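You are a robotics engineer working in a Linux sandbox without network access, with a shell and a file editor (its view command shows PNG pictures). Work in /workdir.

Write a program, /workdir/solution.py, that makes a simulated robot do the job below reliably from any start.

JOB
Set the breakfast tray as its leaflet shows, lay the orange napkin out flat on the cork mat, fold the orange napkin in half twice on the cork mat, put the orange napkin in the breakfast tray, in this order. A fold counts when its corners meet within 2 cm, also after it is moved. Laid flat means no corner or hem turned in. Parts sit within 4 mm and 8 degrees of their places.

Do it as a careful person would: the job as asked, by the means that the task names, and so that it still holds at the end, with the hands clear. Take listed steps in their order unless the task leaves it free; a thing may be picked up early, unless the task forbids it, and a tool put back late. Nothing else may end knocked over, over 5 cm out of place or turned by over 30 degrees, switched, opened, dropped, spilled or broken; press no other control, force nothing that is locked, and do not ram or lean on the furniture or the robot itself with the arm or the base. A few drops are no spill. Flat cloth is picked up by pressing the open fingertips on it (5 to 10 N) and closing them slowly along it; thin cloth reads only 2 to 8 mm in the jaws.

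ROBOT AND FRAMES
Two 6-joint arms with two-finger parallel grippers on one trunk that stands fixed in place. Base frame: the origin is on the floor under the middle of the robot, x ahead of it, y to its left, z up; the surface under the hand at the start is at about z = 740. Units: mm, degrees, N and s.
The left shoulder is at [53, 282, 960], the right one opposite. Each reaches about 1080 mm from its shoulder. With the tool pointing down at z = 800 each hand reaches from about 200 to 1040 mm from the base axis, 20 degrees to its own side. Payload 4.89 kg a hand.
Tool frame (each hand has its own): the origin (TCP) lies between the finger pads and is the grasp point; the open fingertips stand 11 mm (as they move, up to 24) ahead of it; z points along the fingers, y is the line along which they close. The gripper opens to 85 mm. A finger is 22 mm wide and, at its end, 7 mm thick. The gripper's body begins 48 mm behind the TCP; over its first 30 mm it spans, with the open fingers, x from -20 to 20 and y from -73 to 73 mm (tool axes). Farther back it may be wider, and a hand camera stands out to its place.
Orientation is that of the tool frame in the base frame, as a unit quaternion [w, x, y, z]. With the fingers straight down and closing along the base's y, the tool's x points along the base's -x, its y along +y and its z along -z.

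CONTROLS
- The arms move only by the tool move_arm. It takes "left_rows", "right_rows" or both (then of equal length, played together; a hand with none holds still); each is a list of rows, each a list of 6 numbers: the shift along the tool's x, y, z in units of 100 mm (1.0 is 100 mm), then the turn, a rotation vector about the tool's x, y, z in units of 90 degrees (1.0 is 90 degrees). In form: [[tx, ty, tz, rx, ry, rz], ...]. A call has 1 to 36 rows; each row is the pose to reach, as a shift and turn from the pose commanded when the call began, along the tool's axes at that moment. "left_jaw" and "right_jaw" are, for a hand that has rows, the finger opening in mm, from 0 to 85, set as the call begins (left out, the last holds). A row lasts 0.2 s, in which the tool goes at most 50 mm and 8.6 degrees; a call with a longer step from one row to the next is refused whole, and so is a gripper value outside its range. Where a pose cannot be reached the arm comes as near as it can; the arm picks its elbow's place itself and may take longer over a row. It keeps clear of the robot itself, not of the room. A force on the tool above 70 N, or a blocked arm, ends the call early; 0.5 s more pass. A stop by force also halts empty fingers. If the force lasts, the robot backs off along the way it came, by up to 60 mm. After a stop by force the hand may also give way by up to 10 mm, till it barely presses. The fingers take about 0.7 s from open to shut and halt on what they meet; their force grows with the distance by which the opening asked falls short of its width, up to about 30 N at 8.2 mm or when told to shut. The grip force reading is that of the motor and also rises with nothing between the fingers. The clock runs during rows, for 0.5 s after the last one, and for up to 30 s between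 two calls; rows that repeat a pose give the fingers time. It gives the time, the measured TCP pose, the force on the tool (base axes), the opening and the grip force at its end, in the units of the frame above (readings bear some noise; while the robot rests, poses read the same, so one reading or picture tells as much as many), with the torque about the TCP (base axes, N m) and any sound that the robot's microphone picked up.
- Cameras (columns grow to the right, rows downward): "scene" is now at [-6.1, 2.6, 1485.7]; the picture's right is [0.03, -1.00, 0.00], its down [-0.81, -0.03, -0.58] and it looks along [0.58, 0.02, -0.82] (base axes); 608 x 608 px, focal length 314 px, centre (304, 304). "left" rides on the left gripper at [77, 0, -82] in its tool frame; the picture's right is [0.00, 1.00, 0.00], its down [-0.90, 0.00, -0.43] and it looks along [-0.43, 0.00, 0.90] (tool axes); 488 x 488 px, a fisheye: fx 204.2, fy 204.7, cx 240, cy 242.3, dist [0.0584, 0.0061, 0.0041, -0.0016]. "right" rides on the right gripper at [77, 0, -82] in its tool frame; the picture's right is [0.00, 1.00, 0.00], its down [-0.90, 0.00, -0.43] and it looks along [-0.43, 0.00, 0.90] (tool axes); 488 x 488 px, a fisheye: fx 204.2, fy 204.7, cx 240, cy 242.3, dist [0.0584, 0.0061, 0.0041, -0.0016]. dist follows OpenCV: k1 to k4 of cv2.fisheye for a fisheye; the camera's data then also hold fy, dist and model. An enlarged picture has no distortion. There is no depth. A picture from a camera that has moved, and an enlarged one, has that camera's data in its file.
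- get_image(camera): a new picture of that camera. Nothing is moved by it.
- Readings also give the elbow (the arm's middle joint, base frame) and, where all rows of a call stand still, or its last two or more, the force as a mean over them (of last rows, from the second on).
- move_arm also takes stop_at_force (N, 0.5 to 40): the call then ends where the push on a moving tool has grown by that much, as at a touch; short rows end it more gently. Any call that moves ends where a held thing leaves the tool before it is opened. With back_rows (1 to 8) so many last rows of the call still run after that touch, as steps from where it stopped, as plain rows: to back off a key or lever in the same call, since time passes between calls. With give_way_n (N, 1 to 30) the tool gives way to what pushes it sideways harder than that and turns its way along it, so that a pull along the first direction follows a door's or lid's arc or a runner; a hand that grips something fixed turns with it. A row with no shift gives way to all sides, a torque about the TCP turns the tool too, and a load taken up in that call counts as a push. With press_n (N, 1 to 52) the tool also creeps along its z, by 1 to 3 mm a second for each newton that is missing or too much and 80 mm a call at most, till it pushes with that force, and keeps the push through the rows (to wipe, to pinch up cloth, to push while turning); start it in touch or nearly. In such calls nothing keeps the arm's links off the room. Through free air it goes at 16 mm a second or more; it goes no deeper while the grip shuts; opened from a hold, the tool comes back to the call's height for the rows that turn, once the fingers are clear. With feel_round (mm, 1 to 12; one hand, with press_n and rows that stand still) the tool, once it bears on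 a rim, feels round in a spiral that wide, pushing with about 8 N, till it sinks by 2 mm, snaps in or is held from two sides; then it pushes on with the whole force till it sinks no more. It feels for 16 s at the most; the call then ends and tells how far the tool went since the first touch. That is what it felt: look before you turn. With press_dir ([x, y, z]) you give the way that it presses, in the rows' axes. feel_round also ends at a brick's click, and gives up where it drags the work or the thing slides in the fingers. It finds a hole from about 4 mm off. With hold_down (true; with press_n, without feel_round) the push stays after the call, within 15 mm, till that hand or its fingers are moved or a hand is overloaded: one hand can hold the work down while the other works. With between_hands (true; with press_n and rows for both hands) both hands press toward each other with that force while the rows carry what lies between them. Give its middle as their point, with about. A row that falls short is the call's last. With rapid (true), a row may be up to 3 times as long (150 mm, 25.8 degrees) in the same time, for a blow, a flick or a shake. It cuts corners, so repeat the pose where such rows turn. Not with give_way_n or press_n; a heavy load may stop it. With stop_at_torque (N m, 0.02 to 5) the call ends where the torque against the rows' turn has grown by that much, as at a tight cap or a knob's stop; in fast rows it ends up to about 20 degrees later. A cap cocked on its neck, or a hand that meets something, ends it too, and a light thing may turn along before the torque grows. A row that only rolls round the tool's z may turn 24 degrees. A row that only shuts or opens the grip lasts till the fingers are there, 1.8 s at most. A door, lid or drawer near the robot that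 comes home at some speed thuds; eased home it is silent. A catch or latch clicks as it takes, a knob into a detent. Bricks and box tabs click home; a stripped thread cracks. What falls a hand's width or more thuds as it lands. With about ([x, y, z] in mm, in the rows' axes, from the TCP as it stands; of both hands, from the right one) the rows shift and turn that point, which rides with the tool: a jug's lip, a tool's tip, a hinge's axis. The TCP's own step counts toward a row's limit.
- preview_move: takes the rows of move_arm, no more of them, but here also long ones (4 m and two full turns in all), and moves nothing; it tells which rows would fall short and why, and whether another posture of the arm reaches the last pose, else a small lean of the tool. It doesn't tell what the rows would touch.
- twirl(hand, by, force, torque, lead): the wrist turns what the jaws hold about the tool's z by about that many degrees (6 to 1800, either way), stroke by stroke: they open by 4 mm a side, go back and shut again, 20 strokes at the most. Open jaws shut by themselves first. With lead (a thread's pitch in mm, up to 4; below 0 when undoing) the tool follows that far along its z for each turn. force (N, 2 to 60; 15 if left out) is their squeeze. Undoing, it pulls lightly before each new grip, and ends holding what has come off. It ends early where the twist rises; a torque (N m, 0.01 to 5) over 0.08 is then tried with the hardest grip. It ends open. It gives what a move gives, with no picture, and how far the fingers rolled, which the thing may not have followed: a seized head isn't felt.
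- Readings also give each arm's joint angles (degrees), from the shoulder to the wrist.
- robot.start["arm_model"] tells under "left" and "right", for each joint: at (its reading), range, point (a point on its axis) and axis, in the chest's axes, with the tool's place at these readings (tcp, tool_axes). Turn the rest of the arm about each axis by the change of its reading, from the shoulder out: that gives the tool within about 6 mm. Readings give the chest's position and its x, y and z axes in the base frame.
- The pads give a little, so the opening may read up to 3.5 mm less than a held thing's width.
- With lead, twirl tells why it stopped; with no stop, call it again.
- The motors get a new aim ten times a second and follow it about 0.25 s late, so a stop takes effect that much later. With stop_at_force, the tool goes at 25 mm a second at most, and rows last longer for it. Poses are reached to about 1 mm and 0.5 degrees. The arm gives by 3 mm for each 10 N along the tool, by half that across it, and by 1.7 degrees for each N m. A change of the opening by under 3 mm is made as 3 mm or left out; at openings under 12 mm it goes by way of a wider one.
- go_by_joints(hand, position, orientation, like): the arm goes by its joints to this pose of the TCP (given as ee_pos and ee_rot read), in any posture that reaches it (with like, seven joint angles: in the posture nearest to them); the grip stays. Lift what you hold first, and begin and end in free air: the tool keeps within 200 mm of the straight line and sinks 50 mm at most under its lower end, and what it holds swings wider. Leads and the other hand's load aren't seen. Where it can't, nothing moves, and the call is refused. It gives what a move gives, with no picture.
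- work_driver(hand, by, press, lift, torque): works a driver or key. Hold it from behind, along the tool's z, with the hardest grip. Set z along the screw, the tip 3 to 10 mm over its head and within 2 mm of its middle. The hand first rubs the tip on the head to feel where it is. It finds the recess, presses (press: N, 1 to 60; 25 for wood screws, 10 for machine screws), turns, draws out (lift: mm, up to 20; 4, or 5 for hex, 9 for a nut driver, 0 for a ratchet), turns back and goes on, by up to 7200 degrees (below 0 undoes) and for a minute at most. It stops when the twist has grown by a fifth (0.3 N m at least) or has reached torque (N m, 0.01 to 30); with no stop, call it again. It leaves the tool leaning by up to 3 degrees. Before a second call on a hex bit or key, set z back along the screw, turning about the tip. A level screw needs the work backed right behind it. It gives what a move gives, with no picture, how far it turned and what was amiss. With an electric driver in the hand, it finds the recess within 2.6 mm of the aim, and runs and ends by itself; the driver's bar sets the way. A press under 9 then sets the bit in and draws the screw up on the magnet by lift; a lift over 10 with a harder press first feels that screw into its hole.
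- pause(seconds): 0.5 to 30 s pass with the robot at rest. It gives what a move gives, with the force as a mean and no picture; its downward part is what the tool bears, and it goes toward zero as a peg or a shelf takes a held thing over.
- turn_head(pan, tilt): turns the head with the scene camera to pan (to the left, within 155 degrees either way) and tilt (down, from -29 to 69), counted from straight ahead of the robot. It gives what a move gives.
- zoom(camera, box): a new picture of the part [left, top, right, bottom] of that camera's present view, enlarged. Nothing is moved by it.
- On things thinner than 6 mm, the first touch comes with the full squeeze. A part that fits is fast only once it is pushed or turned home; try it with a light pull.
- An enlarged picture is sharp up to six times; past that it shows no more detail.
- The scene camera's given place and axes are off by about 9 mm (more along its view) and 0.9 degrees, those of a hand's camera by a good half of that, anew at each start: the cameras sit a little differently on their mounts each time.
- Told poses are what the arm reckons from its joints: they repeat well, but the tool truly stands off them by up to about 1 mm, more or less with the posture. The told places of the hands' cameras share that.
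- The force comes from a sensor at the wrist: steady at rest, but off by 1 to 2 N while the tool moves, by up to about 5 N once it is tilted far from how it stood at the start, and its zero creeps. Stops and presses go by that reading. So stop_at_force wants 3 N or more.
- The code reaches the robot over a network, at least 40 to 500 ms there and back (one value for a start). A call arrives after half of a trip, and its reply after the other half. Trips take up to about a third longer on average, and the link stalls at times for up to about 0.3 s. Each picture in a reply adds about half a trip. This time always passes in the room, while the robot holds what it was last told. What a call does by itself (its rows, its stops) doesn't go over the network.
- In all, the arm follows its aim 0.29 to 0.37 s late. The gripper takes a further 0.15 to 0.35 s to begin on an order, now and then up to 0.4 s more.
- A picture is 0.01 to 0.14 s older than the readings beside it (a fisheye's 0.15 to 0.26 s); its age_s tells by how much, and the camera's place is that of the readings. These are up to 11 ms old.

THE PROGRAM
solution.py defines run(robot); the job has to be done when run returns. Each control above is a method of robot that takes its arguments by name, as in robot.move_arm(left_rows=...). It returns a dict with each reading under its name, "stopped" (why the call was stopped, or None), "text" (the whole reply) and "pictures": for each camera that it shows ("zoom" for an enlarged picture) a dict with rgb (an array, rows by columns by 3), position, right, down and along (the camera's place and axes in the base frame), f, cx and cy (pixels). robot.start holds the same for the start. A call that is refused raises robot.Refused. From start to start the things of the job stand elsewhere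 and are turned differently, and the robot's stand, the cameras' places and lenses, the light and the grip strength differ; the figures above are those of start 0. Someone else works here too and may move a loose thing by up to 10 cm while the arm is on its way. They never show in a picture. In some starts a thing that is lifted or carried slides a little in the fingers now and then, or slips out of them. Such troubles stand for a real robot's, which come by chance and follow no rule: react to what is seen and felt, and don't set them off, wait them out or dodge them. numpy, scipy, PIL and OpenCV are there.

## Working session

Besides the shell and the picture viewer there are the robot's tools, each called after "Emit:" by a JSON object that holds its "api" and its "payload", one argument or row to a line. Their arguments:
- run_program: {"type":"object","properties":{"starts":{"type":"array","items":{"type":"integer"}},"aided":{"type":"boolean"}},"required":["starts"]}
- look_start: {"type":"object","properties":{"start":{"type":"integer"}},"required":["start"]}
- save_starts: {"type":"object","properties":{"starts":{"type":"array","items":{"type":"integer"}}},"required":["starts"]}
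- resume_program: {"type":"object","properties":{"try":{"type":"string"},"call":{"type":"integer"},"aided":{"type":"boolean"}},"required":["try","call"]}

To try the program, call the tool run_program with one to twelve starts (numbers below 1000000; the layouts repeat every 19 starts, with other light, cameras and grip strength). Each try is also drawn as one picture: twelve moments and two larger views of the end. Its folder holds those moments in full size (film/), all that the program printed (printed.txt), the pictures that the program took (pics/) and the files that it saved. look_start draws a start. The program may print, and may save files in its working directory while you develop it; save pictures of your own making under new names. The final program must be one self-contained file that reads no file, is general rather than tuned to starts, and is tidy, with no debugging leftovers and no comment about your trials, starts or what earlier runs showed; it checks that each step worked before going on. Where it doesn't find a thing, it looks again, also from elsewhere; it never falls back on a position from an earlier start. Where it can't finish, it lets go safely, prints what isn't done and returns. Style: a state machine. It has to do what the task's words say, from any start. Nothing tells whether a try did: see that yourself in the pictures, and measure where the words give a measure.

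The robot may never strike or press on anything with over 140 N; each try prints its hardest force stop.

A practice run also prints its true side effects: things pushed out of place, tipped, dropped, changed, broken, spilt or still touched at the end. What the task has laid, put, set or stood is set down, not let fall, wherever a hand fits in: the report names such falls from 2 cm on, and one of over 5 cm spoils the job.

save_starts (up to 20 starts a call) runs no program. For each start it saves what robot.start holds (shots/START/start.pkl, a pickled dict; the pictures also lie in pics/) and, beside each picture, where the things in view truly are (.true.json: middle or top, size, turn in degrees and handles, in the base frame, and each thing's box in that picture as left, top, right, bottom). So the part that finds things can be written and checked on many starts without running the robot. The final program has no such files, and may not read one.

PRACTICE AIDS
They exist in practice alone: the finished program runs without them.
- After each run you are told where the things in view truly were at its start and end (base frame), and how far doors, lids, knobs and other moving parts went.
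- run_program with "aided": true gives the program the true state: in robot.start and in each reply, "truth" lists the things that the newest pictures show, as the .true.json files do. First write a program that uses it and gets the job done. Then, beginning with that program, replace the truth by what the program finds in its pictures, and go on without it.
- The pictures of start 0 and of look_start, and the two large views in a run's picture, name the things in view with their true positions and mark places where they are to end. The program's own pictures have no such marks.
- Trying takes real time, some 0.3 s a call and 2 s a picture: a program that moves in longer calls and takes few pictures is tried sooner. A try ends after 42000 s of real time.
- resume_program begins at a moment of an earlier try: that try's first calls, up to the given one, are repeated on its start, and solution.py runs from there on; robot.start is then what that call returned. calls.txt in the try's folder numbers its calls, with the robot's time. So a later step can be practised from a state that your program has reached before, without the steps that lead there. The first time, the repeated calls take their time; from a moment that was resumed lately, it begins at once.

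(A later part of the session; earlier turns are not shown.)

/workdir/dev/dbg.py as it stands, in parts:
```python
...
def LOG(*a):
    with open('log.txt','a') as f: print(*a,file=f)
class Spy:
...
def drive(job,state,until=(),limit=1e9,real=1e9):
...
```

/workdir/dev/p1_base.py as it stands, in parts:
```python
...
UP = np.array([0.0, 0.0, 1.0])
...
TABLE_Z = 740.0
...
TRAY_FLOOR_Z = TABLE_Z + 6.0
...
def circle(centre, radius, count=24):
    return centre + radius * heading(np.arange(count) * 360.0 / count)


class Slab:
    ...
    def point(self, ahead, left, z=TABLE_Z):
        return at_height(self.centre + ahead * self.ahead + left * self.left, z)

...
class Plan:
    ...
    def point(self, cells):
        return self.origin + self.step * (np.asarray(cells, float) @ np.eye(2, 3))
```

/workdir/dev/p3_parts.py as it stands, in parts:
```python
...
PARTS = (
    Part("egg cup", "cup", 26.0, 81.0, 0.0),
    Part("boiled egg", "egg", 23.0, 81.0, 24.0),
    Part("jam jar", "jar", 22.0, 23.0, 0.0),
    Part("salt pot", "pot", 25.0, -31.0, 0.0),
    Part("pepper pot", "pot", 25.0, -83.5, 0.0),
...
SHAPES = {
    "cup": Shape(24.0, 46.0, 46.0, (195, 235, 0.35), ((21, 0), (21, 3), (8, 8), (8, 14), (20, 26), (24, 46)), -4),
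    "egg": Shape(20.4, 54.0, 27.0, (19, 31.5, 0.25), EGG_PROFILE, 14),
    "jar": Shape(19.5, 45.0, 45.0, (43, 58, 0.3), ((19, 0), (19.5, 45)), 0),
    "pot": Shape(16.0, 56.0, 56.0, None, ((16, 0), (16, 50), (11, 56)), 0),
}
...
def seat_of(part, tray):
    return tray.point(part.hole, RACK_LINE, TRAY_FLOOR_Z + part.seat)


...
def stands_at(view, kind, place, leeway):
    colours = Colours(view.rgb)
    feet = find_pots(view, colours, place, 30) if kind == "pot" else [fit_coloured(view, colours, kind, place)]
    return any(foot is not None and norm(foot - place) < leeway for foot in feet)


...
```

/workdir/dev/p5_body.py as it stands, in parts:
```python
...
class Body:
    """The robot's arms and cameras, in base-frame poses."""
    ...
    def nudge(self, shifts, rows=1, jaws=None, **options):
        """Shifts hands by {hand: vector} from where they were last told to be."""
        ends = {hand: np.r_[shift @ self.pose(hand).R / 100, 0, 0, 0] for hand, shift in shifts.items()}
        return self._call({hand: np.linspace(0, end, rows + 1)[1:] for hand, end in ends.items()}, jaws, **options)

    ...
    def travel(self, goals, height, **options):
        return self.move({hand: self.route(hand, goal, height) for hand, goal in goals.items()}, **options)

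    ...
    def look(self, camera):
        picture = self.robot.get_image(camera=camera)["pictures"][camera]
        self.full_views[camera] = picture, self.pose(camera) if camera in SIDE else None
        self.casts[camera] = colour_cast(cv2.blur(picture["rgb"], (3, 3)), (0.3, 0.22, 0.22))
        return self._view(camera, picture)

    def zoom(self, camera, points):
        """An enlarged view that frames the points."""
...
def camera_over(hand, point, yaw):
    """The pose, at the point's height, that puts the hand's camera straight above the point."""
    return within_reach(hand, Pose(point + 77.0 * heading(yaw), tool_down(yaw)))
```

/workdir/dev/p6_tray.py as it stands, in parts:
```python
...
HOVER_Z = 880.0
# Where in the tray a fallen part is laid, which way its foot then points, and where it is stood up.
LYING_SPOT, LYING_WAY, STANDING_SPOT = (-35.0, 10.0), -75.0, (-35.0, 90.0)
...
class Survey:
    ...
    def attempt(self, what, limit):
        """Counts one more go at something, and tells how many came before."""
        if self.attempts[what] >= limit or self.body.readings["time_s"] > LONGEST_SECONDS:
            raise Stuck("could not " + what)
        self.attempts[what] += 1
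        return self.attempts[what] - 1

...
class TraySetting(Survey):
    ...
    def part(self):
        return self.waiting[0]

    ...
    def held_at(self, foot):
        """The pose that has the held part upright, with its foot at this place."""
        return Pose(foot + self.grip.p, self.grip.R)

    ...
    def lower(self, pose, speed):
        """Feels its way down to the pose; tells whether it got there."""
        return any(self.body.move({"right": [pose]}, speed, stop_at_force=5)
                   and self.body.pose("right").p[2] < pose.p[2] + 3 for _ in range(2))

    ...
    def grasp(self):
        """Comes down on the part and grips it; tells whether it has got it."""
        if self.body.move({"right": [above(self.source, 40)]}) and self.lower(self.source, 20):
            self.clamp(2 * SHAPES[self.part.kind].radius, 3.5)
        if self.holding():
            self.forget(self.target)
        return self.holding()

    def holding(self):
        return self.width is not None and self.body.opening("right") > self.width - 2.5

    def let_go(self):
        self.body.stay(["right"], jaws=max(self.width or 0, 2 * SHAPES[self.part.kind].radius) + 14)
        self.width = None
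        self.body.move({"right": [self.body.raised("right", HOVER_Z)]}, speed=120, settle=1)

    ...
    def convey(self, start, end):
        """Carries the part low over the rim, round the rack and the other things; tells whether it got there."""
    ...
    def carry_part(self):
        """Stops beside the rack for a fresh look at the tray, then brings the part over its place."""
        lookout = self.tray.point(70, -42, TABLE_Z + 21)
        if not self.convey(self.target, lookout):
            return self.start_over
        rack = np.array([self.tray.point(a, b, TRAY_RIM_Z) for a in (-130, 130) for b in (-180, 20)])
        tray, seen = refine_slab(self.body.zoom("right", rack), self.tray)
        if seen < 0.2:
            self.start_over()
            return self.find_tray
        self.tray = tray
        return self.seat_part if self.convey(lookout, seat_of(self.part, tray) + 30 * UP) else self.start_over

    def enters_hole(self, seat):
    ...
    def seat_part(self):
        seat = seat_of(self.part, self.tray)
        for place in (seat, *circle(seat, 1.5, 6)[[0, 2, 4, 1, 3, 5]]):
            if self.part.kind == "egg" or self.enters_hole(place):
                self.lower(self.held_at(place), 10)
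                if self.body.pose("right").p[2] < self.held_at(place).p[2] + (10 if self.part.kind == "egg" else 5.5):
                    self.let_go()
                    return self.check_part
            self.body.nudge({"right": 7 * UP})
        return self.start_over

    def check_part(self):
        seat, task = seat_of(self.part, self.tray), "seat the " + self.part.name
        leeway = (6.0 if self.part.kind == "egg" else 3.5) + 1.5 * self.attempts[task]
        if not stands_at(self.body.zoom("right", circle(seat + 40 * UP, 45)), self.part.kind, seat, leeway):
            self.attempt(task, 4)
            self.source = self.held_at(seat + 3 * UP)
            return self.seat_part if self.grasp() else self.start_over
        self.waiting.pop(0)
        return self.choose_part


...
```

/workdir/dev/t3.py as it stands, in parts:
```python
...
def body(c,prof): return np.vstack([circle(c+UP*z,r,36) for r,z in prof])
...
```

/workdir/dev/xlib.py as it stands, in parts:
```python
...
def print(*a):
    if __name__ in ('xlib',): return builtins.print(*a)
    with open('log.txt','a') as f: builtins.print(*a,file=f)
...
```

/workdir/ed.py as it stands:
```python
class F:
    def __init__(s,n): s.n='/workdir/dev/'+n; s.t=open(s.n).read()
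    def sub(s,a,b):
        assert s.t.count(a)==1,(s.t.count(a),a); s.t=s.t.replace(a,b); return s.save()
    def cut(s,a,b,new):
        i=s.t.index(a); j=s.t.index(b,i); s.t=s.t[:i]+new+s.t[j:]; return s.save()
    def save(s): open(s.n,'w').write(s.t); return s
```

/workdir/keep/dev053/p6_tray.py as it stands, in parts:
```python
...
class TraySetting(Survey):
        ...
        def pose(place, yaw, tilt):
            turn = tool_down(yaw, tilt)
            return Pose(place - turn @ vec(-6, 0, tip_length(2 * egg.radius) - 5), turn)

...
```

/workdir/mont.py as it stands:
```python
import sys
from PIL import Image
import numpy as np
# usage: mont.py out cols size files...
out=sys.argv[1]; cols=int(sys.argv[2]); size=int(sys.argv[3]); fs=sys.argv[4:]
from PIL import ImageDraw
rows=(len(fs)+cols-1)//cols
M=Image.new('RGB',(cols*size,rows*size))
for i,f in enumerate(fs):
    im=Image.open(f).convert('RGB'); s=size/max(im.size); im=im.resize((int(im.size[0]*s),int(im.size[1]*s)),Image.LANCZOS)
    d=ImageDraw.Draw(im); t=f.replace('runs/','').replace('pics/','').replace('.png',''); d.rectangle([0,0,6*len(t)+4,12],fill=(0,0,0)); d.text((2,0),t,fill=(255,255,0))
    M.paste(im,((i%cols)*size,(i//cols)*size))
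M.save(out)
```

View /workdir/pics/m.png

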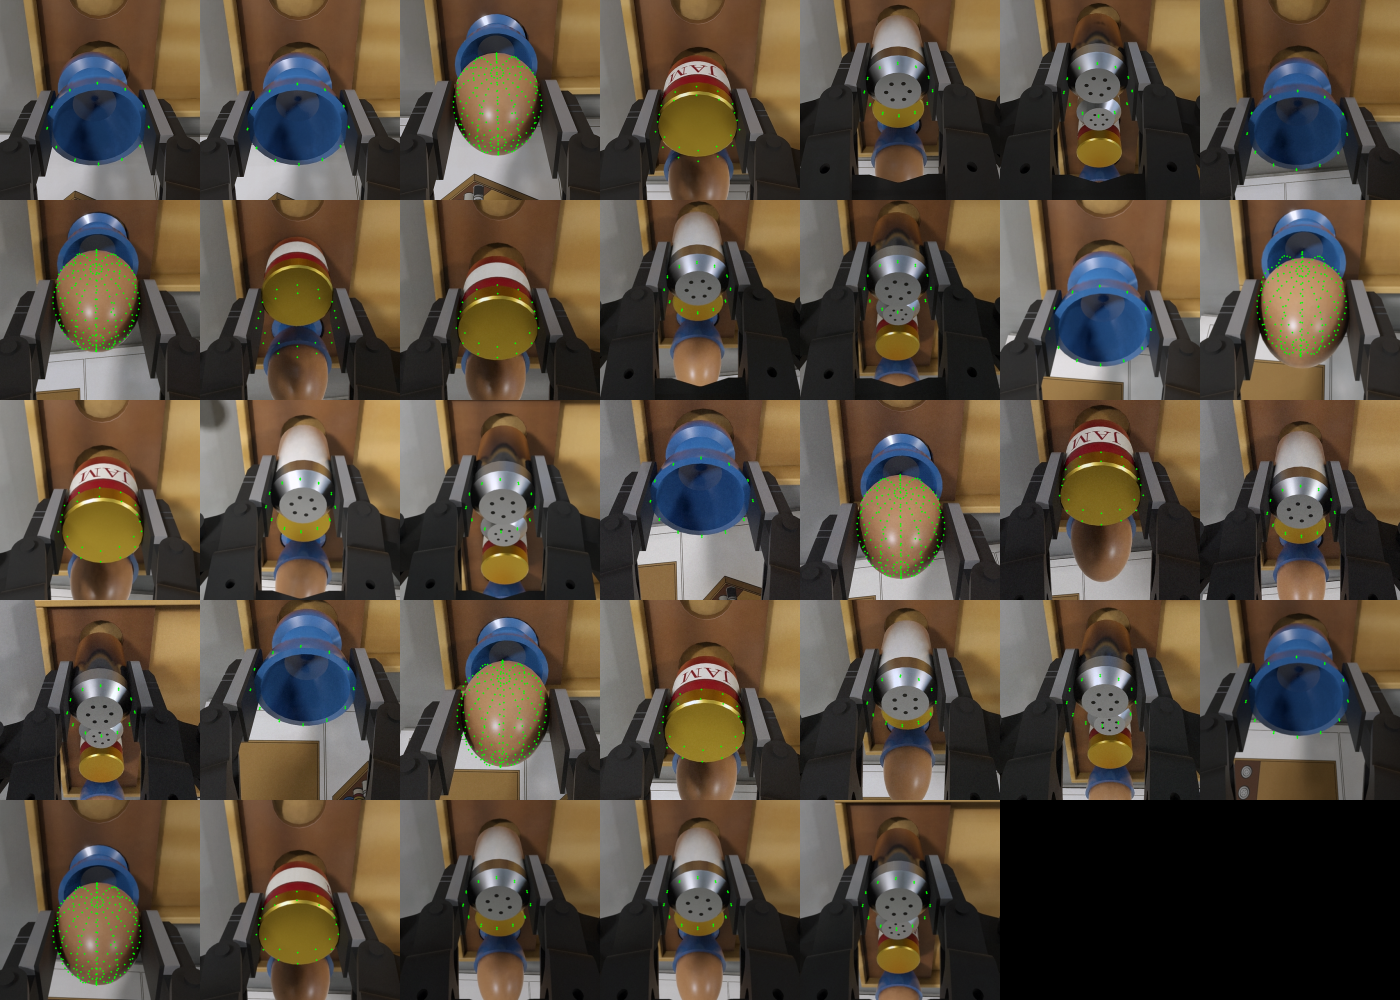

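```bash
cd /workdir && python3 - <<'E'
from ed import F
f=F('p6_tray.py')
f.sub('''# Where in the tray a fallen part is laid''','''LOOKOUT = (70.0, -42.0)  # in the tray, beside the rack
# Where in the tray a fallen part is laid''')
f.sub('''self.tray.point(70, -42, TABLE_Z + 21)''','''self.tray.point(*LOOKOUT, TABLE_Z + 21)''')
f.sub('''        return self.seat_part if self.convey(lookout, seat_of(self.part, tray) + 30 * UP) else self.start_over
''','''        return self.check_grip if self.convey(lookout, seat_of(self.part, tray) + 30 * UP) else self.start_over

    def seen_at(self, foot, leeway):
        return stands_at(self.body.zoom("right", circle(foot + 40 * UP, 45)), self.part.kind, foot, leeway)

    def check_grip(self):
        """Looks whether the part has slid in the fingers; if it keeps looking so, touch alone decides."""
        task = "keep hold of the " + self.part.name
        if self.attempts[task] >= 3 or self.seen_at(self.body.pose("right").p - self.grip.p, 5):
            return self.seat_part
        self.attempt(task, 3)
        return self.set_aside

    def set_aside(self):
        """Stands the part on the tray's floor, to be picked up afresh."""
        spot, clear = self.tray.point(*LOOKOUT, TRAY_FLOOR_Z), self.held_at(seat_of(self.part, self.tray) + 38 * UP)
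        self.body.travel({"right": self.held_at(spot + 22 * UP)}, clear.p[2], speed=100)
        if not self.holding():
            return self.start_over
        self.lower(self.held_at(spot - 3 * UP), 10)
        self.let_go()
        self.suspects = [spot]
        return self.choose_part
''')
f.sub('''            self.body.nudge({"right": 7 * UP})
        return self.start_over
''','''            self.body.nudge({"right": 7 * UP})
        return self.set_aside
''')
f.sub('''        leeway = (6.0 if self.part.kind == "egg" else 3.5) + 1.5 * self.attempts[task]
        if not stands_at(self.body.zoom("right", circle(seat + 40 * UP, 45)), self.part.kind, seat, leeway):
            self.attempt(task, 4)
            self.source = self.held_at(seat + 3 * UP)
            return self.seat_part if self.grasp() else self.start_over
        self.waiting.pop(0)
        return self.choose_part
''','''        if self.seen_at(seat, (6.0 if self.part.kind == "egg" else 3.5) + 1.5 * min(self.attempts[task], 2)):
            self.waiting.pop(0)
            return self.choose_part
        tries, self.source = self.attempt(task, 6), self.held_at(seat + 3 * UP)
        if not self.grasp():
            return self.start_over
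        return self.set_aside if tries % 2 else self.seat_part
''')
E
cat > dev/e14.py <<'E'
class Job(PartRighting):
    def find_napkin(self): return None
    def seen_at(self,foot,leeway):
        r=super().seen_at(foot,leeway); key=(STATE[0],self.part.name); SEEN[key]+=1
        t=[t for t in self.body.robot.truth or [] if self.part.name.split()[0] in t['name'] and self.part.name.split()[-1] in t['name']]
        LOG('    SEEN',key,r,[(np.round(np.array(q['centre'])-foot-SHAPES[self.part.kind].height/2*UP,1).tolist(),q.get('tilt')) for q in t])
        k=int(self.mat.place[0]*1000+self.mat.place[1]*777)%5
        if key==('check_grip',PARTS[k].name) and SEEN[key]==1: LOG('FORCED'); return False
        if key==('check_part',PARTS[(k+2)%5].name) and SEEN[key]<=2: LOG('FORCED'); return False
        return r
SEEN=Counter()
def run(robot):
    spy=Spy(robot); job=Job(Body(spy)); drive(job,job.find_mat,limit=800)
    job.body.travel({"right": camera_over("right", job.tray.point(-70,0,1020), job.tray.yaw)},900); job.body.look('right')
    for t in spy.truth or []:
        if 'tilt' in t: LOG('END',t['name'],t['centre'],t['tilt'],t['foot_top_z'])
E
./mx e14.py
```

```text
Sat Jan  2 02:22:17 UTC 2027
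```

Emit:
{"api": "run_program", "payload": {
  "starts": [170,173,179,180,181,182,185],
  "aided": true
}}

```text
start 170: the program ran to its end; ended at 449 s after 217 calls; force stops 0; side effects: none; picture: runs/076_start170/film.png
truly, at the start (base frame, mm): egg cup middle [574.0, -320.0, 763.0], turned -86.0 degrees; boiled egg middle [617.0, -505.0, 767.0], turned 174.0 degrees; salt pot middle [559.0, -115.0, 768.0], turned 152.0 degrees; pepper pot middle [561.0, -185.0, 768.0], turned 82.0 degrees; little jam jar middle [575.0, -249.0, 762.0], turned -103.0 degrees; orange napkin middle [700.0, 451.0, 761.0], its own corners [[663.0, 457.0, 741.0], [720.0, 365.0, 741.0], [637.0, 474.0, 747.0], [657.0, 535.0, 741.0]], 20% lying open; cork mat top [713.0, 125.0, 743.0], turned -90.0 degrees; breakfast tray top [738.0, -220.0, 746.0], turned -90.0 degrees; egg ring middle [556.0, -402.0, 746.0], turned -90.0 degrees; breakfast tray middle [738.0, -260.0, 752.0], turned -90.0 degrees
truly, at the end (base frame, mm): egg cup middle [818.0, -380.0, 769.0], turned -46.0 degrees; boiled egg middle [608.0, -457.0, 737.0], turned 167.0 degrees; salt pot middle [559.0, -115.0, 768.0], turned 152.0 degrees; pepper pot middle [561.0, -185.0, 768.0], turned 82.0 degrees; little jam jar middle [575.0, -249.0, 762.0], turned -103.0 degrees; orange napkin middle [700.0, 451.0, 761.0], its own corners [[663.0, 457.0, 741.0], [720.0, 365.0, 741.0], [637.0, 474.0, 747.0], [657.0, 535.0, 741.0]], 20% lying open; cork mat top [713.0, 125.0, 743.0], turned -90.0 degrees; breakfast tray top [738.0, -220.0, 746.0], turned -90.0 degrees; breakfast tray middle [738.0, -260.0, 752.0], turned -90.0 degrees; breakfast tray leaflet middle [989.0, -336.0,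 873.0], turned -92.0 degrees; egg ring middle [556.0, -402.0, 746.0], turned -90.0 degrees
ies = self.attempt("lay out the fallen " + self.part.name, 8)
  File "solution.py", line 921, in attempt
    raise Stuck("could not " + what)
<run_path>.Stuck: could not lay out the fallen boiled egg

start 173: the program ran to its end; ended at 355 s after 255 calls; force stops 0; side effects: none; picture: runs/076_start173/film.png
truly, at the start (base frame, mm): egg cup middle [447.0, -326.0, 763.0], turned 118.0 degrees; boiled egg middle [447.0, -642.0, 767.0], turned 97.0 degrees; salt pot middle [469.0, -488.0, 768.0], turned 155.0 degrees; pepper pot middle [407.0, -242.0, 768.0], turned 135.0 degrees; little jam jar middle [456.0, -409.0, 762.0], turned 104.0 degrees; orange napkin middle [592.0, 258.0, 761.0], its own corners [[566.0, 282.0, 741.0], [604.0, 178.0, 743.0], [542.0, 284.0, 741.0], [581.0, 364.0, 741.0]], 19% lying open; cork mat top [613.0, -25.0, 743.0], turned -90.0 degrees; breakfast tray top [638.0, -370.0, 746.0], turned -90.0 degrees; egg ring middle [456.0, -552.0, 746.0], turned -90.0 degrees; breakfast tray middle [638.0, -410.0, 752.0], turned -90.0 degrees; breakfast tray leaflet middle [922.0, -429.0, 873.0], turned -83.0 degrees
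truly, at the end (base frame, mm): egg cup middle [719.0, -531.0, 769.0], turned 116.0 degrees; boiled egg middle [719.0, -531.0, 798.0], turned 102.0 degrees; salt pot middle [607.0, -530.0, 774.0], turned 156.0 degrees; pepper pot middle [554.0, -530.0, 774.0], turned 135.0 degrees; little jam jar middle [663.0, -531.0, 768.0], turned 99.0 degrees; orange napkin middle [592.0, 258.0, 761.0], its own corners [[566.0, 282.0, 741.0], [604.0, 178.0, 743.0], [542.0, 284.0, 741.0], [581.0, 364.0, 741.0]], 19% lying open; cork mat top [613.0, -25.0, 743.0], turned -90.0 degrees; breakfast tray top [638.0, -370.0, 746.0], turned -90.0 degrees; breakfast tray middle [638.0, -410.0, 752.0], turned -90.0 degrees; breakfast tray leaflet middle [922.0, -429.0, 873.0], turned -83.0 degrees; egg ring middle [456.0, -552.0, 746.0], turned -90.0 degrees

start 179: the program ran to its end; ended at 388 s after 245 calls; force stops 0; side effects: none; picture: runs/076_start179/film.png
truly, at the start (base frame, mm): egg cup middle [521.0, -323.0, 763.0], turned -87.0 degrees; boiled egg middle [601.0, -479.0, 767.0], turned 123.0 degrees; salt pot middle [511.0, -108.0, 768.0], turned 158.0 degrees; pepper pot middle [503.0, -185.0, 768.0], turned -158.0 degrees; little jam jar middle [469.0, -261.0, 762.0], turned 179.0 degrees; orange napkin middle [659.0, 465.0, 761.0], its own corners [[627.0, 489.0, 742.0], [659.0, 382.0, 741.0], [742.0, 444.0, 750.0], [662.0, 570.0, 741.0]], 22% lying open; cork mat top [663.0, 125.0, 743.0], turned -90.0 degrees; breakfast tray top [688.0, -220.0, 746.0], turned -90.0 degrees; breakfast tray middle [688.0, -260.0, 752.0], turned -90.0 degrees; egg ring middle [506.0, -402.0, 746.0], turned -90.0 degrees
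truly, at the end (base frame, mm): egg cup middle [766.0, -380.0, 769.0], turned -86.0 degrees; boiled egg middle [767.0, -379.0, 797.0], turned -116.0 degrees; salt pot middle [654.0, -380.0, 774.0], turned 157.0 degrees; pepper pot middle [601.0, -379.0, 774.0], turned -158.0 degrees; little jam jar middle [710.0, -379.0, 768.0], turned 171.0 degrees; orange napkin middle [659.0, 465.0, 761.0], its own corners [[627.0, 489.0, 742.0], [659.0, 382.0, 741.0], [742.0, 444.0, 750.0], [662.0, 570.0, 741.0]], 22% lying open; cork mat top [663.0, 125.0, 743.0], turned -90.0 degrees; breakfast tray top [686.0, -220.0, 746.0], turned -90.0 degrees; breakfast tray middle [686.0, -260.0, 752.0], turned -90.0 degrees; egg ring middle [506.0, -402.0, 746.0], turned -90.0 degrees; breakfast tray leaflet middle [1007.0, -173.0, 873.0], turned -88.0 degrees

start 180: the program ran to its end; ended at 408 s after 256 calls; force stops 0; side effects: none; picture: runs/076_start180/film.png
truly, at the start (base frame, mm): egg cup middle [645.0, -373.0, 763.0], turned -8.0 degrees; boiled egg middle [673.0, -515.0, 767.0], turned -106.0 degrees; salt pot middle [653.0, -188.0, 768.0], turned 72.0 degrees; pepper pot middle [759.0, -527.0, 768.0], turned 44.0 degrees; little jam jar middle [667.0, -300.0, 762.0], turned 73.0 degrees; orange napkin middle [785.0, 366.0, 763.0], its own corners [[781.0, 395.0, 741.0], [769.0, 280.0, 742.0], [754.0, 336.0, 786.0], [818.0, 465.0, 741.0]], 19% lying open; cork mat top [813.0, 75.0, 743.0], turned -90.0 degrees; breakfast tray top [838.0, -270.0, 746.0], turned -90.0 degrees; egg ring middle [656.0, -452.0, 746.0], turned -90.0 degrees; breakfast tray middle [838.0, -310.0, 752.0], turned -90.0 degrees
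truly, at the end (base frame, mm): egg cup middle [915.0, -429.0, 769.0], turned -15.0 degrees; boiled egg middle [915.0, -429.0, 797.0], turned -106.0 degrees; salt pot middle [803.0, -429.0, 774.0], turned 68.0 degrees; pepper pot middle [750.0, -429.0, 774.0], turned 44.0 degrees; little jam jar middle [857.0, -428.0, 768.0], turned 76.0 degrees; orange napkin middle [785.0, 366.0, 763.0], its own corners [[781.0, 395.0, 741.0], [769.0, 280.0, 742.0], [754.0, 336.0, 786.0], [818.0, 465.0, 741.0]], 19% lying open; cork mat top [813.0, 75.0, 743.0], turned -90.0 degrees; breakfast tray top [836.0, -270.0, 746.0], turned -91.0 degrees; breakfast tray middle [835.0, -310.0, 752.0], turned -91.0 degrees; breakfast tray leaflet middle [1113.0, -256.0, 873.0], turned -94.0 degrees; egg ring middle [656.0, -452.0, 746.0], turned -90.0 degrees

start 181: the program ran to its end; ended at 346 s after 227 calls; force stops 0; side effects: none; picture: runs/076_start181/film.png
truly, at the start (base frame, mm): egg cup middle [304.0, -320.0, 763.0], turned -86.0 degrees; boiled egg middle [357.0, -513.0, 767.0], turned -100.0 degrees; salt pot middle [276.0, -90.0, 768.0], turned -67.0 degrees; pepper pot middle [273.0, -212.0, 768.0], turned 132.0 degrees; little jam jar middle [332.0, -235.0, 762.0], turned -95.0 degrees; orange napkin middle [418.0, 458.0, 762.0], its own corners [[398.0, 476.0, 741.0], [432.0, 374.0, 743.0], [368.0, 499.0, 754.0], [418.0, 560.0, 741.0]], 17% lying open; cork mat top [463.0, 125.0, 743.0], turned -90.0 degrees; breakfast tray top [488.0, -220.0, 746.0], turned -90.0 degrees; breakfast tray middle [488.0, -260.0, 752.0], turned -90.0 degrees; egg ring middle [306.0, -402.0, 746.0], turned -90.0 degrees; breakfast tray leaflet middle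 [796.0, -88.0, 873.0], turned -82.0 degrees
truly, at the end (base frame, mm): egg cup middle [570.0, -379.0, 769.0], turned -86.0 degrees; boiled egg middle [570.0, -379.0, 797.0], turned -99.0 degrees; salt pot middle [457.0, -380.0, 774.0], turned -66.0 degrees; pepper pot middle [404.0, -379.0, 774.0], turned 133.0 degrees; little jam jar middle [513.0, -380.0, 768.0], turned -100.0 degrees; orange napkin middle [418.0, 458.0, 762.0], its own corners [[398.0, 476.0, 741.0], [432.0, 374.0, 743.0], [368.0, 499.0, 754.0], [418.0, 560.0, 741.0]], 17% lying open; cork mat top [463.0, 125.0, 743.0], turned -90.0 degrees; breakfast tray top [488.0, -220.0, 746.0], turned -90.0 degrees; breakfast tray middle [488.0, -260.0, 752.0], turned -90.0 degrees; egg ring middle [306.0, -402.0, 746.0], turned -90.0 degrees; breakfast tray leaflet middle [796.0, -88.0, 873.0], turned -82.0 degrees

start 182: the program ran to its end; ended at 387 s after 241 calls; force stops 0; side effects: none; picture: runs/076_start182/film.png
truly, at the start (base frame, mm): egg cup middle [749.0, -420.0, 763.0], turned -77.0 degrees; boiled egg middle [675.0, -278.0, 767.0], turned -47.0 degrees; salt pot middle [633.0, -57.0, 768.0], turned -101.0 degrees; pepper pot middle [627.0, -119.0, 768.0], turned -100.0 degrees; little jam jar middle [645.0, -186.0, 762.0], turned -13.0 degrees; orange napkin middle [843.0, 474.0, 759.0], its own corners [[812.0, 479.0, 743.0], [851.0, 384.0, 742.0], [792.0, 528.0, 764.0], [805.0, 546.0, 741.0]], 20% lying open; cork mat top [813.0, 175.0, 743.0], turned -90.0 degrees; breakfast tray top [838.0, -170.0, 746.0], turned -90.0 degrees; egg ring middle [656.0, -352.0, 746.0], turned -90.0 degrees; breakfast tray middle [838.0, -210.0, 752.0], turned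 -90.0 degrees
truly, at the end (base frame, mm): egg cup middle [918.0, -328.0, 769.0], turned -20.0 degrees; boiled egg middle [919.0, -328.0, 797.0], turned -50.0 degrees; salt pot middle [806.0, -329.0, 774.0], turned -125.0 degrees; pepper pot middle [754.0, -329.0, 774.0], turned -101.0 degrees; little jam jar middle [860.0, -329.0, 768.0], turned -6.0 degrees; orange napkin middle [843.0, 474.0, 759.0], its own corners [[812.0, 479.0, 743.0], [851.0, 384.0, 742.0], [792.0, 528.0, 764.0], [805.0, 546.0, 741.0]], 20% lying open; cork mat top [813.0, 175.0, 743.0], turned -90.0 degrees; breakfast tray top [837.0, -170.0, 746.0], turned -90.0 degrees; breakfast tray middle [837.0, -210.0, 752.0], turned -90.0 degrees; breakfast tray leaflet middle [1103.0, -239.0, 873.0], turned -94.0 degrees; egg ring middle [656.0, -352.0, 746.0], turned -90.0 degrees

start 185: the program ran to its end; ended at 325 s after 213 calls; force stops 0; side effects: none; picture: runs/076_start185/film.png
truly, at the start (base frame, mm): egg cup middle [248.0, -669.0, 763.0], turned -108.0 degrees; boiled egg middle [295.0, -572.0, 767.0], turned 139.0 degrees; salt pot middle [380.0, -494.0, 768.0], turned -135.0 degrees; pepper pot middle [352.0, -542.0, 768.0], turned -121.0 degrees; little jam jar middle [320.0, -634.0, 762.0], turned -144.0 degrees; orange napkin middle [854.0, -250.0, 763.0], its own corners [[865.0, -211.0, 741.0], [785.0, -297.0, 743.0], [850.0, -216.0, 767.0], [958.0, -195.0, 741.0]], 20% lying open; cork mat top [663.0, -486.0, 743.0], turned -135.0 degrees; egg ring middle [180.0, -748.0, 746.0], turned -135.0 degrees; breakfast tray middle [409.0, -776.0, 752.0], turned -135.0 degrees; lemon square middle [18.0, -1167.0, 762.0], turned -137.0 degrees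; brownie middle [-52.0, -1096.0, 762.0], turned -132.0 degrees; breakfast tray leaflet middle [596.0, -1009.0, 873.0], turned -132.0 degrees; cooling board middle [-47.0, -1162.0, 745.0], turned -135.0 degrees
truly, at the end (base frame, mm): egg cup middle [379.0, -916.0, 769.0], turned -112.0 degrees; boiled egg middle [379.0, -916.0, 797.0], turned 117.0 degrees; salt pot middle [300.0, -836.0, 774.0], turned -102.0 degrees; pepper pot middle [263.0, -797.0, 774.0], turned -123.0 degrees; little jam jar middle [337.0, -874.0, 768.0], turned -144.0 degrees; orange napkin middle [854.0, -250.0, 763.0], its own corners [[865.0, -211.0, 741.0], [785.0, -297.0, 743.0], [850.0, -216.0, 767.0], [958.0, -195.0, 741.0]], 20% lying open; cork mat top [663.0, -486.0, 743.0], turned -135.0 degrees; breakfast tray top [435.0, -746.0, 746.0], turned -136.0 degrees; breakfast tray middle [406.0, -774.0, 752.0], turned -136.0 degrees; breakfast tray leaflet middle [596.0, -1009.0, 873.0], turned -132.0 degrees; egg ring middle [180.0, -748.0, 746.0], turned -135.0 degrees
```

```bash
cd /workdir; for d in runs/076_*; do echo "== $d"; grep "^STATE\|^FORCED" $d/log.txt | awk '{print $NF}' | grep -v "choose_part\|find_mat\|calib" | sed 's/_part//' | tr '\n' ' '; echo; grep "SEEN.*False" $d/log.txt; grep "^END" $d/log.txt | grep "egg c\|boiled\|pot\|jar" | awk '{printf "%s ",$0}' | sed 's/END//g' | cut -c1-330; echo; done
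```

```text
== runs/076_start170
find_tray searchs pick carry check_grip seat check FORCED seat check FORCED set_aside look_at_suspect pick carry check_grip seat check pick carry start_over searchs pick look_at_suspect searchs searchs pick look_at_suspect searchs pick look_at_suspect searchs look_at_suspect lay_out look_at_suspect lay_out look_at_suspect lay_out look_at_suspect lay_out look_at_suspect searchs look_at_suspect lay_out look_at_suspect lay_out look_at_suspect lay_out look_at_suspect lay_out look_at_suspect lay_out 
 egg cup [818.0, -380.0, 769.0] 0 [746.0, 792.0]  boiled egg [608.0, -457.0, 737.0] 0 [710.0, 764.0]  salt pot [559.0, -115.0, 768.0] 0 [740.0, 796.0]  pepper pot [561.0, -185.0, 768.0] 0 [740.0, 796.0]  little jam jar [575.0, -249.0, 762.0] 0 [740.0, 785.0] 

== runs/076_start173
find_tray searchs pick carry check_grip seat check FORCED seat check FORCED set_aside look_at_suspect pick carry check_grip set_aside look_at_suspect pick carry check_grip seat check pick carry check_grip seat check pick carry check_grip seat check tell_salt pick carry check_grip FORCED set_aside look_at_suspect tell_salt pick carry check_grip seat check pick carry check_grip seat check find_napkin 
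    SEEN ('check_grip', 'egg cup') False [([-0.7, 0.5, -8.4], 1)]
 egg cup [719.0, -531.0, 769.0] 0 [746.0, 792.0]  boiled egg [719.0, -531.0, 798.0] 1 [770.0, 825.0]  salt pot [607.0, -530.0, 774.0] 0 [746.0, 802.0]  pepper pot [554.0, -530.0, 774.0] 0 [746.0, 802.0]  little jam jar [663.0, -531.0, 768.0] 0 [746.0, 791.0] 

== runs/076_start179
find_tray searchs pick carry check_grip seat check FORCED seat check FORCED set_aside look_at_suspect pick carry check_grip seat check pick pick look_at_suspect lay_out look_at_suspect stand_up look_at_suspect check_egg pick carry check_grip seat check pick carry check_grip seat check tell_salt pick carry check_grip FORCED set_aside look_at_suspect tell_salt pick carry check_grip seat check pick carry check_grip seat check find_napkin 
 egg cup [766.0, -380.0, 769.0] 0 [746.0, 792.0]  boiled egg [767.0, -379.0, 797.0] 10 [766.0, 828.0]  salt pot [654.0, -380.0, 774.0] 0 [746.0, 802.0]  pepper pot [601.0, -379.0, 774.0] 0 [746.0, 802.0]  little jam jar [710.0, -379.0, 768.0] 0 [746.0, 791.0] 

== runs/076_start180
find_tray searchs pick carry check_grip FORCED set_aside look_at_suspect pick carry check_grip seat check pick carry check_grip seat check pick carry check_grip seat check FORCED seat check FORCED set_aside look_at_suspect pick carry check_grip seat check tell_salt pick start_over searchs tell_salt pick carry check_grip seat check pick carry check_grip seat check find_napkin 
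 egg cup [915.0, -429.0, 769.0] 0 [746.0, 792.0]  boiled egg [915.0, -429.0, 797.0] 0 [770.0, 824.0]  salt pot [803.0, -429.0, 774.0] 0 [746.0, 802.0]  pepper pot [750.0, -429.0, 774.0] 0 [746.0, 802.0]  little jam jar [857.0, -428.0, 768.0] 0 [746.0, 791.0] 

== runs/076_start181
find_tray searchs pick carry check_grip seat check FORCED seat check FORCED set_aside look_at_suspect pick carry check_grip seat check pick carry check_grip seat check pick carry check_grip seat check tell_salt pick carry check_grip FORCED set_aside look_at_suspect tell_salt pick carry check_grip seat check pick carry check_grip seat check find_napkin 
 egg cup [570.0, -379.0, 769.0] 0 [746.0, 792.0]  boiled egg [570.0, -379.0, 797.0] 0 [770.0, 824.0]  salt pot [457.0, -380.0, 774.0] 0 [746.0, 802.0]  pepper pot [404.0, -379.0, 774.0] 0 [746.0, 802.0]  little jam jar [513.0, -380.0, 768.0] 0 [746.0, 791.0] 

== runs/076_start182
find_tray searchs pick carry check_grip seat check pick carry check_grip seat check pick carry start_over searchs pick carry check_grip FORCED set_aside look_at_suspect pick carry check_grip seat check tell_salt pick carry check_grip seat check pick carry check_grip seat check FORCED seat check FORCED set_aside look_at_suspect pick carry check_grip seat check find_napkin 
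 egg cup [918.0, -328.0, 769.0] 0 [746.0, 792.0]  boiled egg [919.0, -328.0, 797.0] 9 [766.0, 828.0]  salt pot [806.0, -329.0, 774.0] 0 [746.0, 802.0]  pepper pot [754.0, -329.0, 774.0] 0 [746.0, 802.0]  little jam jar [860.0, -329.0, 768.0] 0 [746.0, 791.0] 

== runs/076_start185
find_tray searchs pick carry check_grip seat check pick carry check_grip seat check pick carry check_grip FORCED set_aside look_at_suspect pick carry check_grip seat check tell_salt pick carry check_grip seat check pick carry check_grip seat check FORCED seat check FORCED set_aside look_at_suspect pick carry check_grip seat check find_napkin 
 egg cup [379.0, -916.0, 769.0] 0 [746.0, 792.0]  boiled egg [379.0, -916.0, 797.0] 0 [770.0, 824.0]  salt pot [300.0, -836.0, 774.0] 0 [746.0, 802.0]  pepper pot [263.0, -797.0, 774.0] 0 [746.0, 802.0]  little jam jar [337.0, -874.0, 768.0] 0 [746.0, 791.0] 
```

```bash
cd /workdir && awk '/^STATE/{n++} {print n": "$0}' runs/076_start170/log.txt | awk -F: '$1>=21 && $1<=30' | grep -v "zoom camera" | cut -c1-210 | head -70; python3 - <<'E'
import glob,json
for f in sorted(glob.glob('/workdir/runs/076_start170/pics/*.true.json'))[:3]: print(f)
E
```

```text
21: STATE seat_part
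21:   [82 142.4s r183] move_arm r_rows=7 | r [817.9, -381.5, 807.4] o46.1 g29.4 F[-0.6, 0.3, -0.2]
21:   [83 143.6s r185] move_arm r_rows=1 | r [818.0, -381.6, 805.7] o46.1 g29.9 F[-0.5, 0.0, -0.9]
21:   [84 144.7s r186] move_arm r_rows=1 | r [818.0, -381.5, 804.5] o46.1 g29.7 F[-0.3, 0.1, -0.7]
21:   [85 145.9s r188] move_arm r_rows=1 | r [817.9, -381.6, 803.2] o46.1 g30.2 F[-0.4, 0.2, -0.6]
21:   [86 147.0s r190] move_arm r_rows=1 | r [818.0, -381.5, 801.1] o46.1 g29.9 F[0.1, -0.4, -1.3]
21:   [87 148.3s r191] move_arm r_rows=1 | r [818.0, -381.8, 799.9] o46.1 g30.1 F[-0.2, -0.3, -0.7]
21:   [88 150.1s r194] move_arm stop_at_force=5 r_rows=4 | r [818.2, -381.6, 793.9] o46.1 g29.8 F[-0.9, 0.4, 1.1]
21:   [89 151.7s r196] move_arm r_rows=1 r_jaw=62.0 | r [818.1, -381.5, 793.2] o62.1 g0.1 F[-0.2, -0.2, -0.6]
21:   [90 153.7s r198] move_arm r_rows=5 | r [817.4, -382.1, 880.6] o62.1 g0.0 F[-0.8, 0.0, -1.1]
22: STATE check_part
22:     SEEN ('check_part', 'egg cup') True [([0.3, 2.0, 0.0], 0)]
23: STATE choose_part
24: STATE pick_part
24:   [92 157.2s r201] move_arm r_rows=8 r_jaw=85.0 | r [692.9, -509.1, 879.2] o84.8 g0.0 F[-0.2, -0.1, -1.0]
24:     -> find_things [('egg', [616.3, -506.9, 740.0])]
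24:   [94 160.7s r206] move_arm r_rows=6 r_jaw=54.8 | r [616.2, -507.2, 856.9] o54.7 g0.0 F[0.3, -0.4, -0.4]
24:     -> find_things [('egg', [616.5, -507.1, 740.0])]
24:     -> triangulate [ 616.3 -507.   767.5]
24:   [96 162.4s r208] move_arm r_rows=1 | r [616.4, -507.4, 826.5] o54.7 g0.1 F[-0.1, 0.2, 0.3]
24:   [97 165.6s r211] move_arm stop_at_force=5 r_rows=11 | r [616.3, -506.4, 785.7] o54.7 g0.0 F[-0.6, -0.2, 0.1]
24:   [98 167.4s r213] move_arm r_rows=1 r_jaw=35.8 | r [616.2, -506.4, 785.8] o40.8 g15.0 F[-0.8, 0.0, 0.2]
25: STATE carry_part
25:   [99 169.0s r215] move_arm r_rows=3 | r [616.0, -506.5, 806.7] o40.8 g15.1 F[-0.8, 0.2, -1.2]
25:   [100 170.8s r218] move_arm r_rows=29 | r [576.6, -415.3, 821.3] o35.5 g0.0 F[-0.1, -0.3, -0.1]
25:      TEXT stopped in row 6 (right hand): the held thing left the tool; the commanded pose is now the measured one
26: STATE start_over
26:   [101 172.4s r220] move_arm r_rows=1 r_jaw=54.8 | r [576.5, -415.0, 821.2] o54.7 g0.0 F[0.5, -0.4, -0.4]
26:   [102 174.2s r223] move_arm r_rows=4 | r [576.4, -415.2, 880.3] o54.7 g0.1 F[-0.1, 0.3, -1.0]
27: STATE search_parts
27:   [103 177.7s r228] move_arm r_rows=10 r_jaw=85.0 | r [744.3, -262.2, 1019.5] o85.2 g0.1 F[-0.3, -0.1, -0.9]
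27:     -> find_things [('pot', [559.6, -116.7, 740.0]), ('pot', [561.3, -187.3, 740.0])]
27:     -> find_things [('jar', [575.9, -251.2, 740.0])]
27:     -> find_things [('egg', [605.4, -439.8, 740.0])]
28: STATE choose_part
29: STATE pick_part
29:   [107 183.1s r240] move_arm r_rows=10 r_jaw=85.0 | r [682.8, -439.7, 879.2] o85.2 g0.1 F[-0.4, 0.0, -0.1]
29:     -> find_things []
30: STATE choose_part
```

```bash
cd /workdir && grep -n "PIC" runs/076_start170/log.txt | awk -F'[][]' '{print $2}' | cut -d' ' -f1 | tr '\n' ' '; ls runs/076_start170/pics | grep zoom.png | tr '\n' ' '; ls runs/076_start170/pics | tail -5;  python3 mont.py pics/m.png 4 330 $(ls runs/076_start170/pics/*zoom.png | awk -F/ '{split($NF,a,"_"); if (a[1]+0>=116) print}' | head -60 | awk 'NR<=4 || NR%5==0' | head -12)
```

```text
2 4 5 7 9 10 12 13 15 16 18 19 20 22 24 30 33 44 58 68 70 72 78 81 91 93 95 104 105 106 108 110 112 113 114 115 116 117 118 119 120 122 123 125 127 129 130 131 133 135 137 138 139 140 141 142 143 144 145 147 154 161 168 175 177 178 179 180 181 182 183 184 185 187 194 201 208 215 217 006_zoom.png 008_zoom.png 011_zoom.png 012_zoom.png 015_zoom.png 016_zoom.png 019_zoom.png 020_zoom.png 023_zoom.png 024_zoom.png 025_zoom.png 027_zoom.png 030_zoom.png 039_zoom.png 042_zoom.png 056_zoom.png 073_zoom.png 086_zoom.png 089_zoom.png 091_zoom.png 098_zoom.png 102_zoom.png 114_zoom.png 116_zoom.png 118_zoom.png 129_zoom.png 130_zoom.png 131_zoom.png 134_zoom.png 136_zoom.png 138_zoom.png 139_zoom.png 140_zoom.png 141_zoom.png 142_zoom.png 144_zoom.png 145_zoom.png 146_zoom.png 147_zoom.png 150_zoom.png 151_zoom.png 153_zoom.png 155_zoom.png 158_zoom.png 159_zoom.png 160_zoom.png 162_zoom.png 164_zoom.png 166_zoom.png 168_zoom.png 169_zoom.png 170_zoom.png 171_zoom.png 172_zoom.png 173_zoom.png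 174_zoom.png 175_zoom.png 178_zoom.png 186_zoom.png 194_zoom.png 202_zoom.png 210_zoom.png 212_zoom.png 213_zoom.png 214_zoom.png 216_zoom.png 217_zoom.png 218_zoom.png 219_zoom.png 220_zoom.png 221_zoom.png 224_zoom.png 231_zoom.png 239_zoom.png 247_zoom.png 255_zoom.png 247_zoom.png
255_zoom.json
255_zoom.png
257_right.json
257_right.png
```

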